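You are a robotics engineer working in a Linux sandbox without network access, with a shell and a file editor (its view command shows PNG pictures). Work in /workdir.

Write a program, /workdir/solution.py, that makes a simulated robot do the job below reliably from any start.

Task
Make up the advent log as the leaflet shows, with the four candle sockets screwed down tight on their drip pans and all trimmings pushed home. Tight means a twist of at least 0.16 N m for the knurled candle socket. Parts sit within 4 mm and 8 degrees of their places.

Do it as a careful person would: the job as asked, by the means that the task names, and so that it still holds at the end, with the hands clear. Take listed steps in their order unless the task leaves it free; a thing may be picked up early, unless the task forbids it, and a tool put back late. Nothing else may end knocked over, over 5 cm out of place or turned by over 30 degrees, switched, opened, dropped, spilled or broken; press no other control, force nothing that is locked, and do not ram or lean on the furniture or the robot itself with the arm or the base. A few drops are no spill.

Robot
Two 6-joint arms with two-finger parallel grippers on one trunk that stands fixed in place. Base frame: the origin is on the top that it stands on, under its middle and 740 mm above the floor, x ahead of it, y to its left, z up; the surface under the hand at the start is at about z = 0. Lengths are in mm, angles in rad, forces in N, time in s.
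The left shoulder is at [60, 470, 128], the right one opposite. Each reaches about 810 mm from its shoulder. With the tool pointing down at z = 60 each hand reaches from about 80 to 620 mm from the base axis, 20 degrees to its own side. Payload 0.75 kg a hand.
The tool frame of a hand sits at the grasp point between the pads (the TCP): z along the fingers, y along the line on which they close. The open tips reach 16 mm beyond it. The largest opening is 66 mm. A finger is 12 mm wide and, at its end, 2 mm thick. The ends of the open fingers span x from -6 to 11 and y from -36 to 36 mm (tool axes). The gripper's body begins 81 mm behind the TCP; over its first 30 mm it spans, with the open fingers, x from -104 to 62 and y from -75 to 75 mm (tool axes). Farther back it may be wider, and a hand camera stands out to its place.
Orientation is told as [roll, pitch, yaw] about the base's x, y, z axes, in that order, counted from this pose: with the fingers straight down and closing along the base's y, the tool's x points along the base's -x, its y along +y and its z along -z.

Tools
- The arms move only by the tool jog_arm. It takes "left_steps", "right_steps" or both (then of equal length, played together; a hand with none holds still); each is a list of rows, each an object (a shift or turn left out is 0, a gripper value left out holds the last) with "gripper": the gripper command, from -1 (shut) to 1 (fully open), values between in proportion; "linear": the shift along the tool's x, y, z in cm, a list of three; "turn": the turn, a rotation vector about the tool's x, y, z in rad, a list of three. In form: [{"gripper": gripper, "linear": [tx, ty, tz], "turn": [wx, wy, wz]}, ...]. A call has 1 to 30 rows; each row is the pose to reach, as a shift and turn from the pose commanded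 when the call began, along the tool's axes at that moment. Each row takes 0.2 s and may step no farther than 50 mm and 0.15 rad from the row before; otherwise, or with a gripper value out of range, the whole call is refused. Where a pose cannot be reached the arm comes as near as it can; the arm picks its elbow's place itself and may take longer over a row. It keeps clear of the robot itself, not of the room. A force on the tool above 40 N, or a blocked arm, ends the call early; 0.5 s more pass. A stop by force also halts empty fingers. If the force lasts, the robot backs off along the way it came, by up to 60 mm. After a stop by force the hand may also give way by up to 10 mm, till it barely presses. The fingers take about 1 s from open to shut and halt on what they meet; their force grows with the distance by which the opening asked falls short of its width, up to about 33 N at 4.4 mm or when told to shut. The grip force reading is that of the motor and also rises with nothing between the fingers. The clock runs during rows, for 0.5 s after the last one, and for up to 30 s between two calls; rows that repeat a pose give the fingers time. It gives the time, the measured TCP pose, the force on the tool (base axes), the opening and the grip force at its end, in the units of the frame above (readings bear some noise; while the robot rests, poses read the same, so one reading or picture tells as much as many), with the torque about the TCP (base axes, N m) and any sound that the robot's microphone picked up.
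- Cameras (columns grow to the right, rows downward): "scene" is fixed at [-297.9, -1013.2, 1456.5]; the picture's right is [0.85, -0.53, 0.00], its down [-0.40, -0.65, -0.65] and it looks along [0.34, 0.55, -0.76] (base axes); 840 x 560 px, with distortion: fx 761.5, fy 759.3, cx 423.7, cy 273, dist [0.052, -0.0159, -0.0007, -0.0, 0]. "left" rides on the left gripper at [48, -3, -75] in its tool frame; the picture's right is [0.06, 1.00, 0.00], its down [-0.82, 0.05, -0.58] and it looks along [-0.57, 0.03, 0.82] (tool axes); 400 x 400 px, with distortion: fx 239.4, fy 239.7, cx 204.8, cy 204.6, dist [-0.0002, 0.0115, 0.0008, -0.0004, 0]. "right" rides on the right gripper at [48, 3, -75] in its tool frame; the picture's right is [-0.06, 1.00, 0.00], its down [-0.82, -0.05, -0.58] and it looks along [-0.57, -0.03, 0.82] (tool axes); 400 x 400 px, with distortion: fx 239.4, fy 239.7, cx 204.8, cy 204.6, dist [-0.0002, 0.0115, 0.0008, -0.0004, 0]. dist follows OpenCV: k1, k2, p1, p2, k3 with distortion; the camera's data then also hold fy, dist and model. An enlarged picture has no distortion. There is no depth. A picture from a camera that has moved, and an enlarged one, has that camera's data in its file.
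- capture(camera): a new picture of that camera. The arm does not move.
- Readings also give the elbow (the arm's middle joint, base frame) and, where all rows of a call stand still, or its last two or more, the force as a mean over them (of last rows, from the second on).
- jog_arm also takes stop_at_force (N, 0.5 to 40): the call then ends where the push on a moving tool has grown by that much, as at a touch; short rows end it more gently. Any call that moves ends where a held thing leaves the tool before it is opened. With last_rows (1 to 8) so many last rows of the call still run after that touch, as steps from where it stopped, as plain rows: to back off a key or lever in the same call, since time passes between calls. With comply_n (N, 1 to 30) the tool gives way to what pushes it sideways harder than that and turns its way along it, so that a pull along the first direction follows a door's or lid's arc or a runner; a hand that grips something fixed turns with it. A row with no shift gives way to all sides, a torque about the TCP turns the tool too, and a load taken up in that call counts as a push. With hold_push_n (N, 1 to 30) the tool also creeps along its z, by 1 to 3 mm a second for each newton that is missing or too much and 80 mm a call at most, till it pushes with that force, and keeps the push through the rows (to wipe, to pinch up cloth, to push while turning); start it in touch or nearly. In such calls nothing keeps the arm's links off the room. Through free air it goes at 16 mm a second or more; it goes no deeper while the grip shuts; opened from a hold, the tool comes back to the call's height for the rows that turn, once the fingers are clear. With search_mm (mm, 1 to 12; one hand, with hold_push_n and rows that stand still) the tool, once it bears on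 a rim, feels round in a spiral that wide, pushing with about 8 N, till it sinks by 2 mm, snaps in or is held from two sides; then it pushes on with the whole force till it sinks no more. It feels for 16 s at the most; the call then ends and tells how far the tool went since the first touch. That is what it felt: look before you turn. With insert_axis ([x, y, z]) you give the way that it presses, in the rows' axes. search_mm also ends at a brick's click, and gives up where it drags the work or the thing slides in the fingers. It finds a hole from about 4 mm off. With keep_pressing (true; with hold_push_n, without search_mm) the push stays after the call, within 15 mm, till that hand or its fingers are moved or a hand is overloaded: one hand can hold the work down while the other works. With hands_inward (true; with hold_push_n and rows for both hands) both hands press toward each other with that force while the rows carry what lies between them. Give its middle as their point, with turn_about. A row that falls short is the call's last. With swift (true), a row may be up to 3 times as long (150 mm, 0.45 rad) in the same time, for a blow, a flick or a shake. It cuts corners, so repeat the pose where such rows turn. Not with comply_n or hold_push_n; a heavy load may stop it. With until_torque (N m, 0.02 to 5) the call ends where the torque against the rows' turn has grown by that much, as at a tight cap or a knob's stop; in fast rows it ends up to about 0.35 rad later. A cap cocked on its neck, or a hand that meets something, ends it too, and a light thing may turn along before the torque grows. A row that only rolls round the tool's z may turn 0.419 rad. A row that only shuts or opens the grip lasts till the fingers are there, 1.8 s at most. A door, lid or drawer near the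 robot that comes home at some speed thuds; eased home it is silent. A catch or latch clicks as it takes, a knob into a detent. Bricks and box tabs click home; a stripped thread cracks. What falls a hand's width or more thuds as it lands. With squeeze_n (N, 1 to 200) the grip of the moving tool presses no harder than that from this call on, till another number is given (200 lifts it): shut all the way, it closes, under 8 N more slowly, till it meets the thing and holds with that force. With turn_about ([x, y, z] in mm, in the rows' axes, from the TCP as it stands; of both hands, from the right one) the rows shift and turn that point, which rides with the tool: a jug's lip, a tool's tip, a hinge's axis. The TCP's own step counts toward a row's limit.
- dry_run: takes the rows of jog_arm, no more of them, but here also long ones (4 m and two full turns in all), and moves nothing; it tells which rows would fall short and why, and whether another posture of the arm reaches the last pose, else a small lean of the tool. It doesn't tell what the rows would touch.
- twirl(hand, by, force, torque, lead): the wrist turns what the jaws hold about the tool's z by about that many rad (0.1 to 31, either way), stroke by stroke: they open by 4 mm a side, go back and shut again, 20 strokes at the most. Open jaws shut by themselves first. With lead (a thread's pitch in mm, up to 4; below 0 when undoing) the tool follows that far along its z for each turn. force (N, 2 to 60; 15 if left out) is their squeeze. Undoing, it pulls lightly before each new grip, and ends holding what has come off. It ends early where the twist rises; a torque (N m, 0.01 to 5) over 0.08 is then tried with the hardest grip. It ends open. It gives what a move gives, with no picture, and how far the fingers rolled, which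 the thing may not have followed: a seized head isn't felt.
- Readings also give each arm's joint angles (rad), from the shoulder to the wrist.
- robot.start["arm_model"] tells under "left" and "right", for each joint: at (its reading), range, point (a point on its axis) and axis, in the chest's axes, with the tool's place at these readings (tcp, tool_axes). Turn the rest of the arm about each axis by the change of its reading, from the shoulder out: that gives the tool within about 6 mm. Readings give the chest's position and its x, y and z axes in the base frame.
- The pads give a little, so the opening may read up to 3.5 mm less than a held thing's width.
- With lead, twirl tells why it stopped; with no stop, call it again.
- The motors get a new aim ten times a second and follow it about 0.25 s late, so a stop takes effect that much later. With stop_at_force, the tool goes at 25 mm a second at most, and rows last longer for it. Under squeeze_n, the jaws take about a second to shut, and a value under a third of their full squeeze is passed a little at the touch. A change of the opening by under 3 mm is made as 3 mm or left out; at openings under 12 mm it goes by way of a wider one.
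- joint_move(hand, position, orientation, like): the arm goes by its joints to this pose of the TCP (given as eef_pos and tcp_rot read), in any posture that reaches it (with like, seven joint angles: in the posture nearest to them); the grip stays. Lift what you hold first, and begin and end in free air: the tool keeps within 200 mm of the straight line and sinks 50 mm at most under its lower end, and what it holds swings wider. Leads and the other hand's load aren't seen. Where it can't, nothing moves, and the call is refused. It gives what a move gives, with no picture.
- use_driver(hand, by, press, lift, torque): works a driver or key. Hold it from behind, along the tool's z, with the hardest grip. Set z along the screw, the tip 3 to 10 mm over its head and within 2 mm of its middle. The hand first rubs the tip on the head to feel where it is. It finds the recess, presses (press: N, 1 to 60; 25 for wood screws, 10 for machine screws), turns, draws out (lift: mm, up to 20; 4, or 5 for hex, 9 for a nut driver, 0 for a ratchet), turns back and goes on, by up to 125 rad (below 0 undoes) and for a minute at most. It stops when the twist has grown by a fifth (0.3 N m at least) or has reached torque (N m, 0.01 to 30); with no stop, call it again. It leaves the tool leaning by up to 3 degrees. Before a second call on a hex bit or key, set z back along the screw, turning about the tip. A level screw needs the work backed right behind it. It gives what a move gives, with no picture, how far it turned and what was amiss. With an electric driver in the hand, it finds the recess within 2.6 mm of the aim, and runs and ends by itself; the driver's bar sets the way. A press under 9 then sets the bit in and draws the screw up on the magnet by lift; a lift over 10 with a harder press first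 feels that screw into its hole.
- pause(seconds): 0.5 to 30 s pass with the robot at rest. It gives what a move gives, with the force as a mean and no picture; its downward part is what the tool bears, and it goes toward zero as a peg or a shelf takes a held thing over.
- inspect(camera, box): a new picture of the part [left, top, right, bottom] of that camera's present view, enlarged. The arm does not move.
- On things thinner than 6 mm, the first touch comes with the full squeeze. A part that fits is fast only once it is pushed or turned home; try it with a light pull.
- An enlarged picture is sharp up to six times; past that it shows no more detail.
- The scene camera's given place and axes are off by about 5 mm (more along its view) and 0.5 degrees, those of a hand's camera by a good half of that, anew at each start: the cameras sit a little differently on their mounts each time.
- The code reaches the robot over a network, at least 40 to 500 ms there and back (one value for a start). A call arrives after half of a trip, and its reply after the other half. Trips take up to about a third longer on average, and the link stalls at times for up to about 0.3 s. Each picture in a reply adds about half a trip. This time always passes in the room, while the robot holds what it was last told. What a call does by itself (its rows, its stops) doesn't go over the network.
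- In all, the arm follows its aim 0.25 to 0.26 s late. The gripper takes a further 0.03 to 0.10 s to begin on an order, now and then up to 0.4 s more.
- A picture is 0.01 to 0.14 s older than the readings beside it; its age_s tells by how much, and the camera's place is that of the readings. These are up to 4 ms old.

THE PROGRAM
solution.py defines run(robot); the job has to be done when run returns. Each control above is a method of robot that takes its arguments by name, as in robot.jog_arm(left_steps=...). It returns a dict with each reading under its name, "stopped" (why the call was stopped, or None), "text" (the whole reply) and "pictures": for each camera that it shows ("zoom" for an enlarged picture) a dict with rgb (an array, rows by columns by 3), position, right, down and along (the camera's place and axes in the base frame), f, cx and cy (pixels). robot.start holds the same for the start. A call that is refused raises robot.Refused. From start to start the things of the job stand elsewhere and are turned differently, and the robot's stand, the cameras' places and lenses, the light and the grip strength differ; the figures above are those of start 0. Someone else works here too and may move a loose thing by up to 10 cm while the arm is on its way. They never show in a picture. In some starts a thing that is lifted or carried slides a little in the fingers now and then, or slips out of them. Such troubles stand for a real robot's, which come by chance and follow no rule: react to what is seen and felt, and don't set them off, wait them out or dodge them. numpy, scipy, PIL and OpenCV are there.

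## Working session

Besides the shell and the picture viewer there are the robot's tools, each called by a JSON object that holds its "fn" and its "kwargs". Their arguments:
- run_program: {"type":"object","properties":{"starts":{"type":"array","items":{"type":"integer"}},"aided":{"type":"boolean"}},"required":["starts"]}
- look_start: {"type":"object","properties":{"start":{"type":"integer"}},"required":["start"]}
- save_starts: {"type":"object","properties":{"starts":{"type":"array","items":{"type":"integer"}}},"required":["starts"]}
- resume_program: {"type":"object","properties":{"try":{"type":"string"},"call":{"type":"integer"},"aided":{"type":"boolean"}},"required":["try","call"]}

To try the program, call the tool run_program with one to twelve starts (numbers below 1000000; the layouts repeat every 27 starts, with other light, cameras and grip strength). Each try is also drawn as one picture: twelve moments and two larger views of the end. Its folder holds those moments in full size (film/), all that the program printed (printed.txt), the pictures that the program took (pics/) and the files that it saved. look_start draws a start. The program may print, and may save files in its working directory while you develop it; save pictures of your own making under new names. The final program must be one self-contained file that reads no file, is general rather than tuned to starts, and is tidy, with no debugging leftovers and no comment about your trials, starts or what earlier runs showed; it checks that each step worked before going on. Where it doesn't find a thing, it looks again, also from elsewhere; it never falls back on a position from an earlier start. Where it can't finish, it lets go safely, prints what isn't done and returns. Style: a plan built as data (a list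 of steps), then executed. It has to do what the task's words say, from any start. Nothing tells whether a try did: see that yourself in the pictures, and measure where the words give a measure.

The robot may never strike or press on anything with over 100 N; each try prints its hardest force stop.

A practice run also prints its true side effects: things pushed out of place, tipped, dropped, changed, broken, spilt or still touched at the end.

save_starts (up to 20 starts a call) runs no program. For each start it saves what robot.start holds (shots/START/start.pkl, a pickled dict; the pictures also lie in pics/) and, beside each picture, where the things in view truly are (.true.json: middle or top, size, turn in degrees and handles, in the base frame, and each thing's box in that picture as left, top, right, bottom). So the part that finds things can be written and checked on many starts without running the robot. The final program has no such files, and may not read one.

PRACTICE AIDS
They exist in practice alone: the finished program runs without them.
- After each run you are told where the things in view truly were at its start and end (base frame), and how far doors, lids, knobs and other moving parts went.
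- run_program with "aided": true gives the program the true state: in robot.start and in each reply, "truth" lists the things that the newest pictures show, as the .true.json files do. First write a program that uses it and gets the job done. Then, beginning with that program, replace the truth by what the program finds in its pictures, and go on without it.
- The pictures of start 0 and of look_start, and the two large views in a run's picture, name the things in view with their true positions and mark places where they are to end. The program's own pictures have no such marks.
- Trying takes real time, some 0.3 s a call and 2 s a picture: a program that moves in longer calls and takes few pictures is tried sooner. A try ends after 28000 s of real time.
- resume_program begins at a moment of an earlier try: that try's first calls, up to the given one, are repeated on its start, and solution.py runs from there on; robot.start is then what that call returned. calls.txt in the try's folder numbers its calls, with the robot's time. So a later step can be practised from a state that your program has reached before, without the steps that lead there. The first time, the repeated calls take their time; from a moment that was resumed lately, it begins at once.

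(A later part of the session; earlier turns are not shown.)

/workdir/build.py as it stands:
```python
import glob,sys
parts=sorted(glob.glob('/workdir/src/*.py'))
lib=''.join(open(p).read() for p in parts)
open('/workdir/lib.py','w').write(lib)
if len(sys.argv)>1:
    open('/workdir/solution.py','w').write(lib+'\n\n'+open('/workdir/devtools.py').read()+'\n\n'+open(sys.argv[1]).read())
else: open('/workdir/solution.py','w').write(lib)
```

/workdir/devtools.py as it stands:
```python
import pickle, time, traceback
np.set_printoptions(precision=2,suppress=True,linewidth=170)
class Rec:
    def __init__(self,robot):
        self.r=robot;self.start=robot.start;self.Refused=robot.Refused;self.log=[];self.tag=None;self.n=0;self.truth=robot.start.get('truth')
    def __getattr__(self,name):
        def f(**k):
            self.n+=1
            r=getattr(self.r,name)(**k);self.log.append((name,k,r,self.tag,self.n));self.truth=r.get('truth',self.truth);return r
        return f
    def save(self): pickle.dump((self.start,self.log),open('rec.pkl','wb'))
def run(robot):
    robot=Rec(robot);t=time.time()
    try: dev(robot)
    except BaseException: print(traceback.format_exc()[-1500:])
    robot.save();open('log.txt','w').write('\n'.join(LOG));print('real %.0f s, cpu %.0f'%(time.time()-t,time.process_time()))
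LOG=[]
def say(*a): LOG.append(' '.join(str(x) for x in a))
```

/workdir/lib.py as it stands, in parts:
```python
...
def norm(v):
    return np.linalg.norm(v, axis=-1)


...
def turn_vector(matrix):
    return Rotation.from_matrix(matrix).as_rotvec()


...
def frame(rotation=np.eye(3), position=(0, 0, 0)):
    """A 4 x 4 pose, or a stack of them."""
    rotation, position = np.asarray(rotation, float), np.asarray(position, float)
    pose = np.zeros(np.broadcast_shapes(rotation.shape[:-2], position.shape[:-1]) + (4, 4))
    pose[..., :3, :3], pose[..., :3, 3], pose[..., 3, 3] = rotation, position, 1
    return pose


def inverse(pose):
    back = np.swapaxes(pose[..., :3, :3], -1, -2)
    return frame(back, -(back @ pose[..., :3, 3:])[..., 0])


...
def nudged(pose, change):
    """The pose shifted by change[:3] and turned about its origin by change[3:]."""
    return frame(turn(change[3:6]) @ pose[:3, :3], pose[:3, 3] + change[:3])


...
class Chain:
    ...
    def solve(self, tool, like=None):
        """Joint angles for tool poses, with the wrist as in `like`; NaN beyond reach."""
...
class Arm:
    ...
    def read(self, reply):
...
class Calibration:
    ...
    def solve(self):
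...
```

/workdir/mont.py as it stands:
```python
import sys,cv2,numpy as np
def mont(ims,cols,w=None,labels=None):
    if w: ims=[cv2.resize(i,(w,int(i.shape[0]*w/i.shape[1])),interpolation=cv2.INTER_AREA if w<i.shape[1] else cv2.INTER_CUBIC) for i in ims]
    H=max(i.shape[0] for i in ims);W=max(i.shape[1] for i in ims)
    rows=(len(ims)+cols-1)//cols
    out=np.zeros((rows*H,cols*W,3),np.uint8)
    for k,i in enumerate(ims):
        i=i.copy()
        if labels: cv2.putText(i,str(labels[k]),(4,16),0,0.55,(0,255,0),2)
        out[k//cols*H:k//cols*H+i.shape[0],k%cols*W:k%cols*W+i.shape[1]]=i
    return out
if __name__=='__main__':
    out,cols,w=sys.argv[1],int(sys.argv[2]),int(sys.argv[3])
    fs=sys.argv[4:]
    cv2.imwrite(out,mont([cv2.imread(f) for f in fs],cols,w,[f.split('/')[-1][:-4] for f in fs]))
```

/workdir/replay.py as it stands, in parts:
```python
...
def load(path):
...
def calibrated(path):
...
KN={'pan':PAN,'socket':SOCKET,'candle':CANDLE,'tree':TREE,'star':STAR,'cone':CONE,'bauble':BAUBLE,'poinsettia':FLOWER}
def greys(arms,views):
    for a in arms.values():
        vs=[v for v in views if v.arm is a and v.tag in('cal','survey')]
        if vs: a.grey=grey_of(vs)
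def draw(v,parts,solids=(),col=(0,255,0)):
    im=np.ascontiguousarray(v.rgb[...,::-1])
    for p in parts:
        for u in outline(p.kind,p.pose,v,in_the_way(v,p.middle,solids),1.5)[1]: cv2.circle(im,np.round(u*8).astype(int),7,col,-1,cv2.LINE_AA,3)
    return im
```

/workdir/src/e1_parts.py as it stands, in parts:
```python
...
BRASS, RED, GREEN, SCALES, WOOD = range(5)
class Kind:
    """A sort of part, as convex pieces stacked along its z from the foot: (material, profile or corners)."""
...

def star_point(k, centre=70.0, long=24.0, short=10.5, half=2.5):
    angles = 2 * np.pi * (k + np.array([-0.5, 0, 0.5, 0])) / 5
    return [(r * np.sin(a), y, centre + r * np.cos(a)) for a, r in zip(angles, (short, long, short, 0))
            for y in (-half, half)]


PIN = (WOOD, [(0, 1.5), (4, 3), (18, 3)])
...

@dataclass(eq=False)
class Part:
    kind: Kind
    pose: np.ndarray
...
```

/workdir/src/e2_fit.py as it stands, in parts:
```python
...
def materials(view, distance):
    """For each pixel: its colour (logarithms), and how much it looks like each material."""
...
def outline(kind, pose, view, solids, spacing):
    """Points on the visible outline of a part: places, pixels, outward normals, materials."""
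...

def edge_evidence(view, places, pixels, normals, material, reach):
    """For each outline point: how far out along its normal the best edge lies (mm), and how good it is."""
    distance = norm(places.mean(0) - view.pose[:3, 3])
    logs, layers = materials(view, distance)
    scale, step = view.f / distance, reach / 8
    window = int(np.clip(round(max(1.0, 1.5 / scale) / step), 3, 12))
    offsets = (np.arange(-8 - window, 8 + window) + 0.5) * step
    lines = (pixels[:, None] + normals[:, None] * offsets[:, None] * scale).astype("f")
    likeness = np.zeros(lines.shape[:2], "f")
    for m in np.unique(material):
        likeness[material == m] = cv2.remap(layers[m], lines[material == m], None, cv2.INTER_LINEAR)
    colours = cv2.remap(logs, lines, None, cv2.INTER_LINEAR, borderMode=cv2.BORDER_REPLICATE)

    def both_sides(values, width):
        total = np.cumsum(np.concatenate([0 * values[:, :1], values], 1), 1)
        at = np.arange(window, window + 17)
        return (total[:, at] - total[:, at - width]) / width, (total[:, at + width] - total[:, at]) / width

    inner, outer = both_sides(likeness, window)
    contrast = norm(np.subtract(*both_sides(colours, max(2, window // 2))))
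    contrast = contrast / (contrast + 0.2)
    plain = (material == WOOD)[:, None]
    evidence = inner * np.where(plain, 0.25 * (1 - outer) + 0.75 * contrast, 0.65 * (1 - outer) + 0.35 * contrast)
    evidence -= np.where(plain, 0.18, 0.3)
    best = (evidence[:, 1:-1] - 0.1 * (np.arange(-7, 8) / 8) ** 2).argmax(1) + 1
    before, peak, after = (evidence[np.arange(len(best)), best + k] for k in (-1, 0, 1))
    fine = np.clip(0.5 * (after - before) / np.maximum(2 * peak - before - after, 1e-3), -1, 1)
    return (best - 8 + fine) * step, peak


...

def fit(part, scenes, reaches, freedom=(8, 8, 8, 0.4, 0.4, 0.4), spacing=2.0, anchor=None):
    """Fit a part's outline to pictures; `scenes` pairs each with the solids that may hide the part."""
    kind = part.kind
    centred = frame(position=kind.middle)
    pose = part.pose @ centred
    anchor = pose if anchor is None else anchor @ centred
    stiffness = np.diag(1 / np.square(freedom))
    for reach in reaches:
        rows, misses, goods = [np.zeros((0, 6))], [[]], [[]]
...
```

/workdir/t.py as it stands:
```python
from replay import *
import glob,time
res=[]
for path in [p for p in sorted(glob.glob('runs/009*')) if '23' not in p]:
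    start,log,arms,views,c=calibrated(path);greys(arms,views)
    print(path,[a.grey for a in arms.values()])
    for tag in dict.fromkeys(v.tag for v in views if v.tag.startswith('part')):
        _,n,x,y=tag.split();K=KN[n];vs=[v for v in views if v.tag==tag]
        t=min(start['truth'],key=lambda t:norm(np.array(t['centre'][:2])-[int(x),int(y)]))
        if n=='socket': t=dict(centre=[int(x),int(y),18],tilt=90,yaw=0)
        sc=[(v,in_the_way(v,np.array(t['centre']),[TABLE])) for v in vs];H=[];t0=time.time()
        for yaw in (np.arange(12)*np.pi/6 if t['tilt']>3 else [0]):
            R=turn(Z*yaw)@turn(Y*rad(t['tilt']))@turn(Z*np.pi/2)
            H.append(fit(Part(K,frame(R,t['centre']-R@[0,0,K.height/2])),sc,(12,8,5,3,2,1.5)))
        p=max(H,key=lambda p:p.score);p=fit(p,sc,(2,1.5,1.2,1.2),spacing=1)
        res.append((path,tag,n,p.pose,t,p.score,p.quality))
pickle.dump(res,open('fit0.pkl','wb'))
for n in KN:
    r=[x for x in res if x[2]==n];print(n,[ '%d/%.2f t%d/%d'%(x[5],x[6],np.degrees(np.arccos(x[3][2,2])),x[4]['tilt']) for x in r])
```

View /workdir/v/a.png

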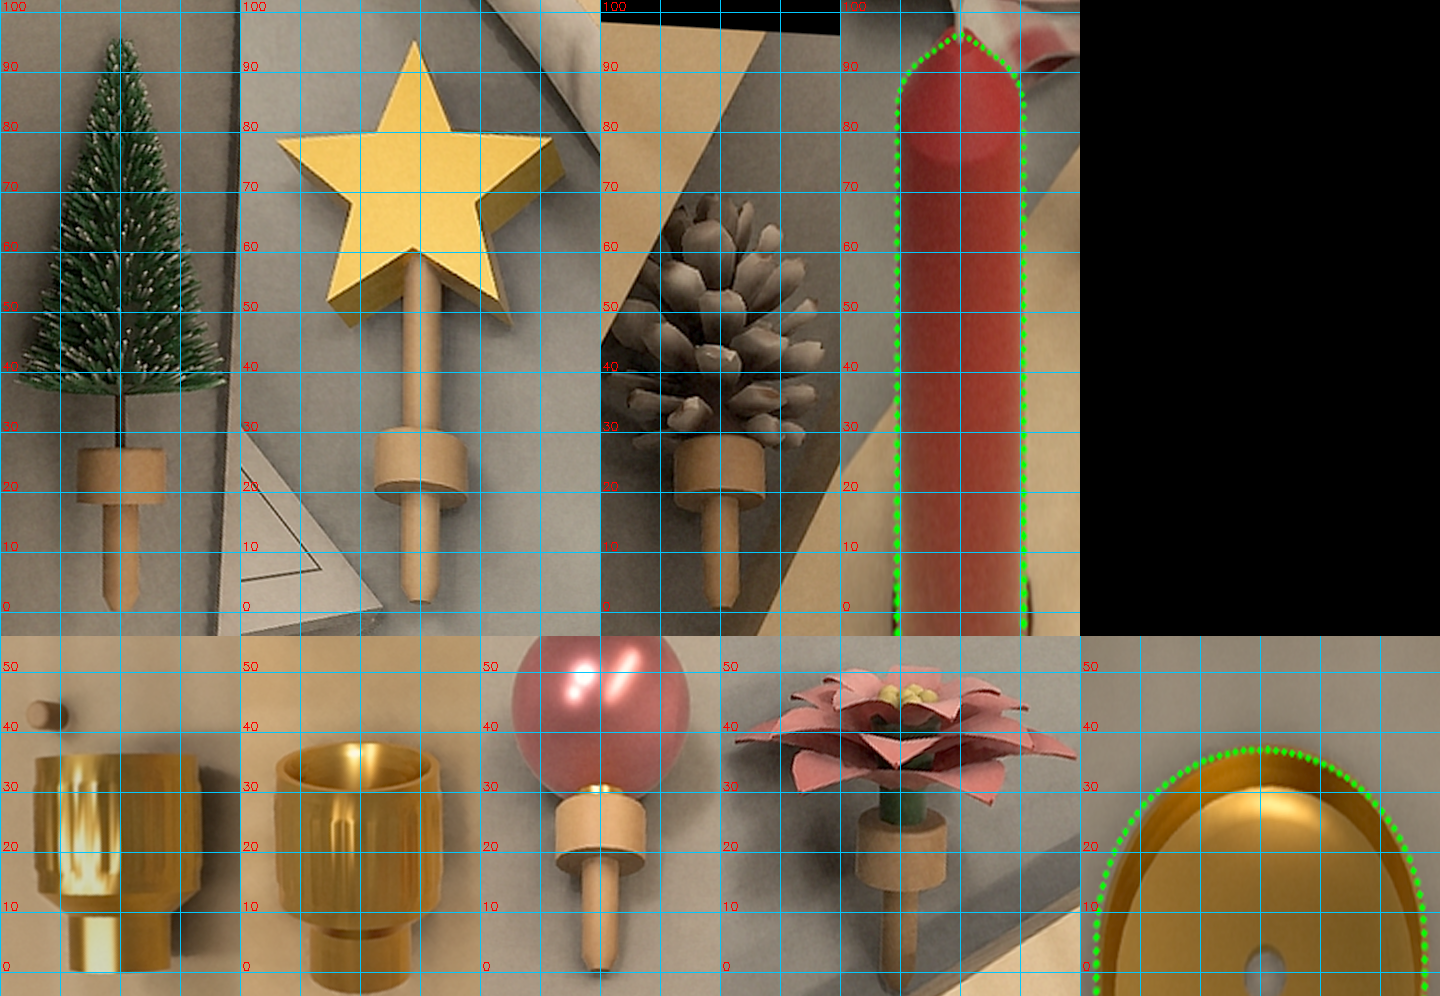

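```bash
cd /workdir && python3 - <<'E'
s=open('src/e1_parts.py').read()
a=s.index('PIN = ');b=s.index('\n\n@dataclass')
s=s[:a]+'''PIN = (WOOD, [(0, 1.7), (3, 3), (18, 3)])
COLLAR = (WOOD, [(18, 7.4), (27, 7.4)])
PAN = Kind("drip pan", 5.5, (BRASS, [(0, 8), (4, 27), (11, 27)]))
SOCKET = Kind("socket", 20, (BRASS, [(0, 8.4), (9, 8.4)]), (BRASS, [(9, 9), (12, 13.6), (33, 13.8), (35, 13.2)]))
CANDLE = Kind("candle", 50, (RED, [(0, 10.5), (85.5, 10.5), (96, 1.5)]))
TREE = Kind("tree", 55, PIN, COLLAR, (GREEN, [(37, 16), (40, 16), (96, 1.5)]))
STAR = Kind("star", 68, PIN, COLLAR, (WOOD, [(27, 3), (58, 3)]), *[(BRASS, star_point(k)) for k in range(5)])
CONE = Kind("pine cone", 46, PIN, COLLAR, (SCALES, [(28, 11), (35, 16), (43, 17.5), (57, 13.5), (67, 5)]))
BAUBLE = Kind("bauble", 43, PIN, COLLAR,
              (RED, [(43 - 14.8 * np.cos(a), 14.8 * np.sin(a)) for a in np.linspace(0.2, 3.0, 11)]))
FLOWER = Kind("poinsettia", 41, PIN, COLLAR, (RED, [(35, 6), (40, 23), (48, 13)]))
'''+s[b:]
s=s.replace('centre=70.0, long=24.0, short=10.5, half=2.5','centre=68.0, long=24.0, short=10.3, half=5.0')
open('src/e1_parts.py','w').write(s)
s=open('src/e2_fit.py').read()
a=s.index('def fit(')
s=s[:a]+'''def fit(part, scenes, reaches, freedom=(8, 8, 8, 0.4, 0.4, 0.4), spacing=2.0, play=0.7, anchor=None):
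    """Fit a part's outline to pictures; `scenes` pairs each with the solids that may hide the part.

    `freedom` is how far the part may shift and turn, `play` how far each picture may be off (mm).
    """
    kind, count = part.kind, 6 + 2 * len(scenes)
    centred = frame(position=kind.middle)
    pose, slips = part.pose @ centred, np.zeros((len(scenes), 2))
    anchor = pose if anchor is None else anchor @ centred
    stiffness = np.diag(1 / np.square(np.r_[freedom, [play] * slips.size]))
    for reach in reaches:
        table = [np.zeros((0, count + 3))]
        for k, (view, solids) in enumerate(scenes):
            places, pixels, normals, material = outline(kind, pose @ inverse(centred), view, solids, spacing)
            if len(places) < 3:
                continue
            local = (places - view.pose[:3, 3]) @ view.pose[:3, :3]
            depth = local[:, 2].mean()
            miss, good = edge_evidence(view, depth, pixels + slips[k] * view.f / depth, normals, material, reach)
            push = np.c_[normals, -np.sum(normals * local[:, :2], 1) / local[:, 2]] @ view.pose[:3, :3].T
            ragged = (material == kind.colour) & (kind in (TREE, CONE, FLOWER))
            table.append(np.c_[push, np.cross(places - pose[:3, 3], push), np.kron(np.eye(len(scenes))[k], normals),
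                               miss, good, np.where(ragged, 8.0, 1.0)])
        table = np.concatenate(table)
        rows, (miss, good, rough) = table[:, :count], table[:, count:].T
        drift = np.r_[pose[:3, 3] - anchor[:3, 3], turn_vector(pose[:3, :3] @ anchor[:3, :3].T), slips.ravel()]
        change = np.zeros(count)
        for tight in (1.0, 0.5, 0.25):
            spread = (tight * reach) ** 2 + 0.1 * rough
            weight = np.maximum(good, 0) * spacing / (spread + (miss - rows @ change) ** 2) / 3
            change = np.linalg.solve((rows.T * weight) @ rows + stiffness, (rows.T * weight) @ miss - stiffness @ drift)
        pose, slips = nudged(pose, change), slips + change[6:].reshape(-1, 2)
    agreement = np.where(good > 0, good / (1 + (miss - rows @ change) ** 2 / rough), good).sum()
    return Part(kind, pose @ inverse(centred), agreement * spacing / len(scenes), agreement / (len(good) + 5))
'''
s=s.replace('def edge_evidence(view, places, pixels','def edge_evidence(view, distance, pixels').replace("    distance = norm(places.mean(0) - view.pose[:3, 3])\n","")
s=s.replace("""    window = int(np.clip(round(max(1.0, 1.5 / scale) / step), 3, 12))""","""    window = int(np.clip(round(max(1.5, 2.5 / scale) / step), 3, 14))""")
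open('src/e2_fit.py','w').write(s)
E
python3 build.py; python3 t.py | tail -8; cat > t2.py <<'E'
from replay import *
res=pickle.load(open('fit0.pkl','rb'));C={};ims=[]
def get(path):
    if path not in C: C[path]=calibrated(path);greys(C[path][2],C[path][3])
    return C[path][3]
for n,k in (('socket',0),('socket',3),('tree',0),('cone',0),('cone',3),('pan',0)):
    r=sorted([x for x in res if x[2]==n],key=lambda x:x[5])[k];p=Part(KN[n],r[3])
    for v in [v for v in get(r[0]) if v.tag==r[1]]:
        ims.append(draw(v,[p])[60:340,60:340]);m=materials(v,norm(v.pose[:3,3]-p.middle))[1]
        ims.append((np.dstack([m[WOOD]*.5,m[p.kind.colour],m[p.kind.colour]])*255).astype('u1')[60:340,60:340])
cv2.imwrite('v/a.png',mont(ims,8,230))
E
python3 t2.py
```

```text
pan ['48/0.31 t11/0', '44/0.26 t10/0', '51/0.31 t6/0', '64/0.41 t9/0', '49/0.33 t11/0', '48/0.28 t6/0', '62/0.40 t9/0', '53/0.34 t10/0', '40/0.24 t9/0', '52/0.31 t6/0', '48/0.29 t7/0', '66/0.40 t8/0', '35/0.21 t8/0', '43/0.26 t9/0', '50/0.30 t7/0', '44/0.26 t3/0', '46/0.30 t11/0', '43/0.26 t3/0', '45/0.27 t7/0', '64/0.42 t8/0']
socket ['29/0.25 t94/90', '20/0.18 t128/90', '50/0.40 t93/90', '24/0.21 t94/90', '28/0.24 t94/90', '31/0.26 t91/90', '54/0.43 t90/90', '29/0.25 t89/90', '28/0.22 t86/90', '26/0.22 t94/90', '38/0.31 t90/90', '22/0.20 t92/90', '30/0.25 t95/90', '24/0.21 t94/90', '28/0.23 t80/90', '23/0.22 t91/90', '27/0.22 t81/90', '23/0.19 t95/90', '21/0.18 t101/90', '35/0.28 t90/90']
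candle ['44/0.28 t2/0', '43/0.27 t2/0', '43/0.26 t2/0', '46/0.28 t2/0', '40/0.25 t2/0']
tree ['85/0.39 t105/105', '79/0.41 t104/104', '87/0.41 t104/104', '75/0.36 t104/105', '15/0.11 t1/0', '78/0.37 t104/104', '79/0.32 t104/104', '83/0.38 t104/105', '19/0.13 t2/0', '71/0.36 t105/104']
star ['101/0.44 t91/92', '102/0.46 t92/92', '62/0.36 t0/0', '97/0.46 t91/92', '70/0.40 t0/0']
cone ['15/0.11 t11/0', '18/0.13 t4/0', '54/0.28 t89/90', '15/0.11 t2/0', '14/0.11 t0/0', '13/0.11 t2/0', '17/0.12 t12/0', '16/0.12 t0/0', '19/0.12 t49/37', '17/0.13 t3/0']
bauble ['69/0.46 t73/73', '62/0.39 t73/73', '75/0.47 t72/73', '71/0.47 t73/73', '71/0.45 t72/73', '58/0.38 t41/41', '52/0.41 t0/0', '77/0.48 t72/73', '76/0.46 t72/73']
poinsettia ['33/0.23 t1/0', '28/0.20 t0/0', '47/0.29 t56/58', '31/0.21 t0/0']
```

View /workdir/v/a.png

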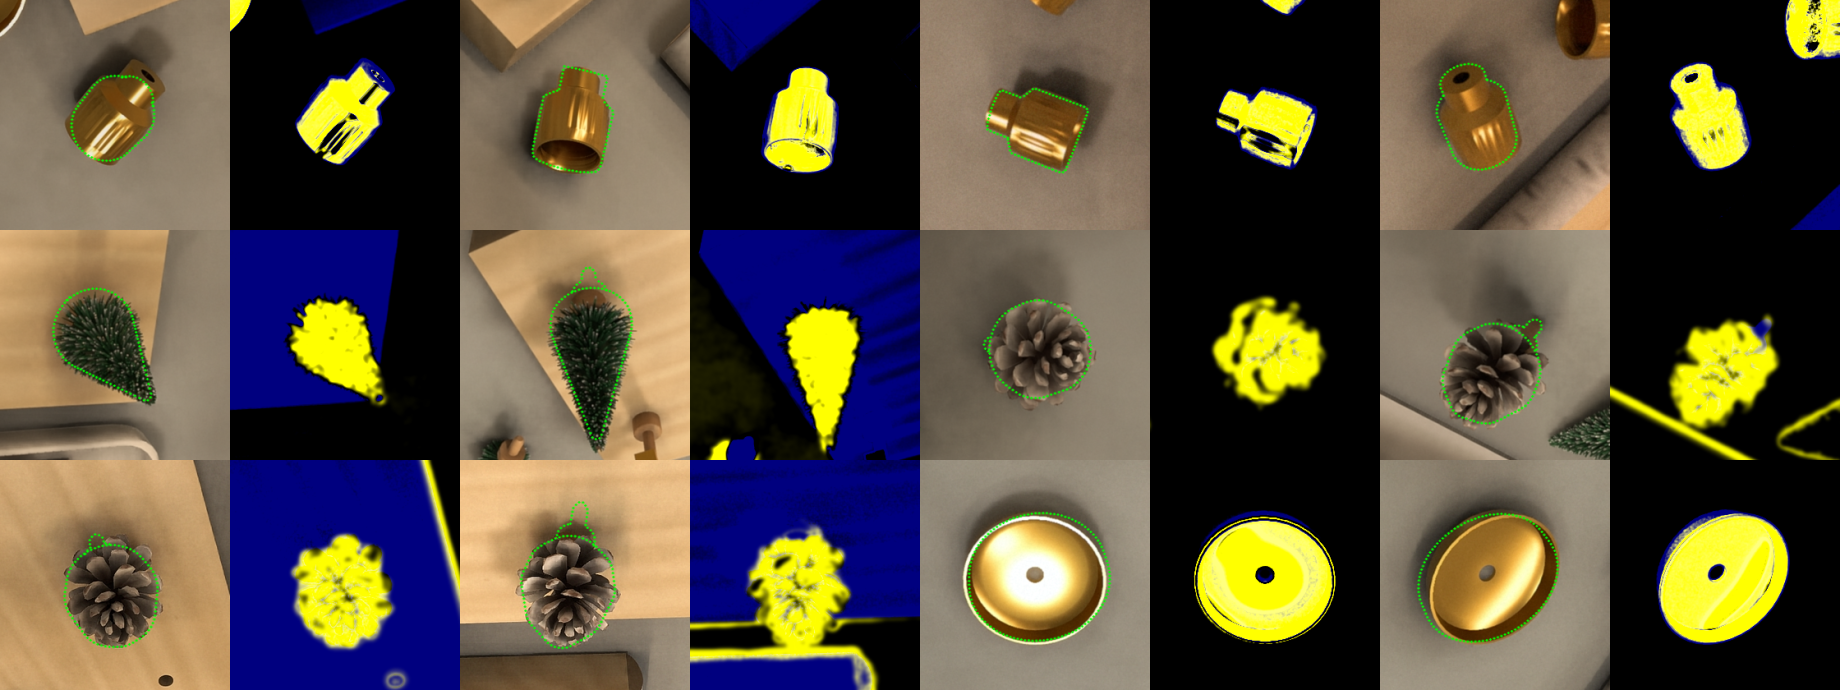

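```bash
cd /workdir && ls && wc -l src/*.py && cat build.py && nproc && free -g
```

```text
__pycache__
build.py
cal0.pkl
cal0.py
cal1.py
cal2.pkl
cal2.py
devtools.py
fing.py
fit0.pkl
fr.py
kin.py
lib.py
lib2.py
mont.py
pics
replay.py
runs
shots
show.py
solution.py
src
start0
sv.py
t.py
t2.py
v
vis0.py
x1.py
x2.py
x2b.py
x3.py
x3b.py
xc.py
  180 src/a_geometry.py
  109 src/b_solids.py
  206 src/c_arm.py
  112 src/d_calib.py
   59 src/e1_parts.py
  141 src/e2_fit.py
   98 src/f_motion.py
  905 total
import glob,sys
parts=sorted(glob.glob('/workdir/src/*.py'))
lib=''.join(open(p).read() for p in parts)
open('/workdir/lib.py','w').write(lib)
if len(sys.argv)>1:
    open('/workdir/solution.py','w').write(lib+'\n\n'+open('/workdir/devtools.py').read()+'\n\n'+open(sys.argv[1]).read())
else: open('/workdir/solution.py','w').write(lib)
2
               total        used        free      shared  buff/cache   available
Mem:               3           0           3           0           0           3
Swap:              0           0           0
```

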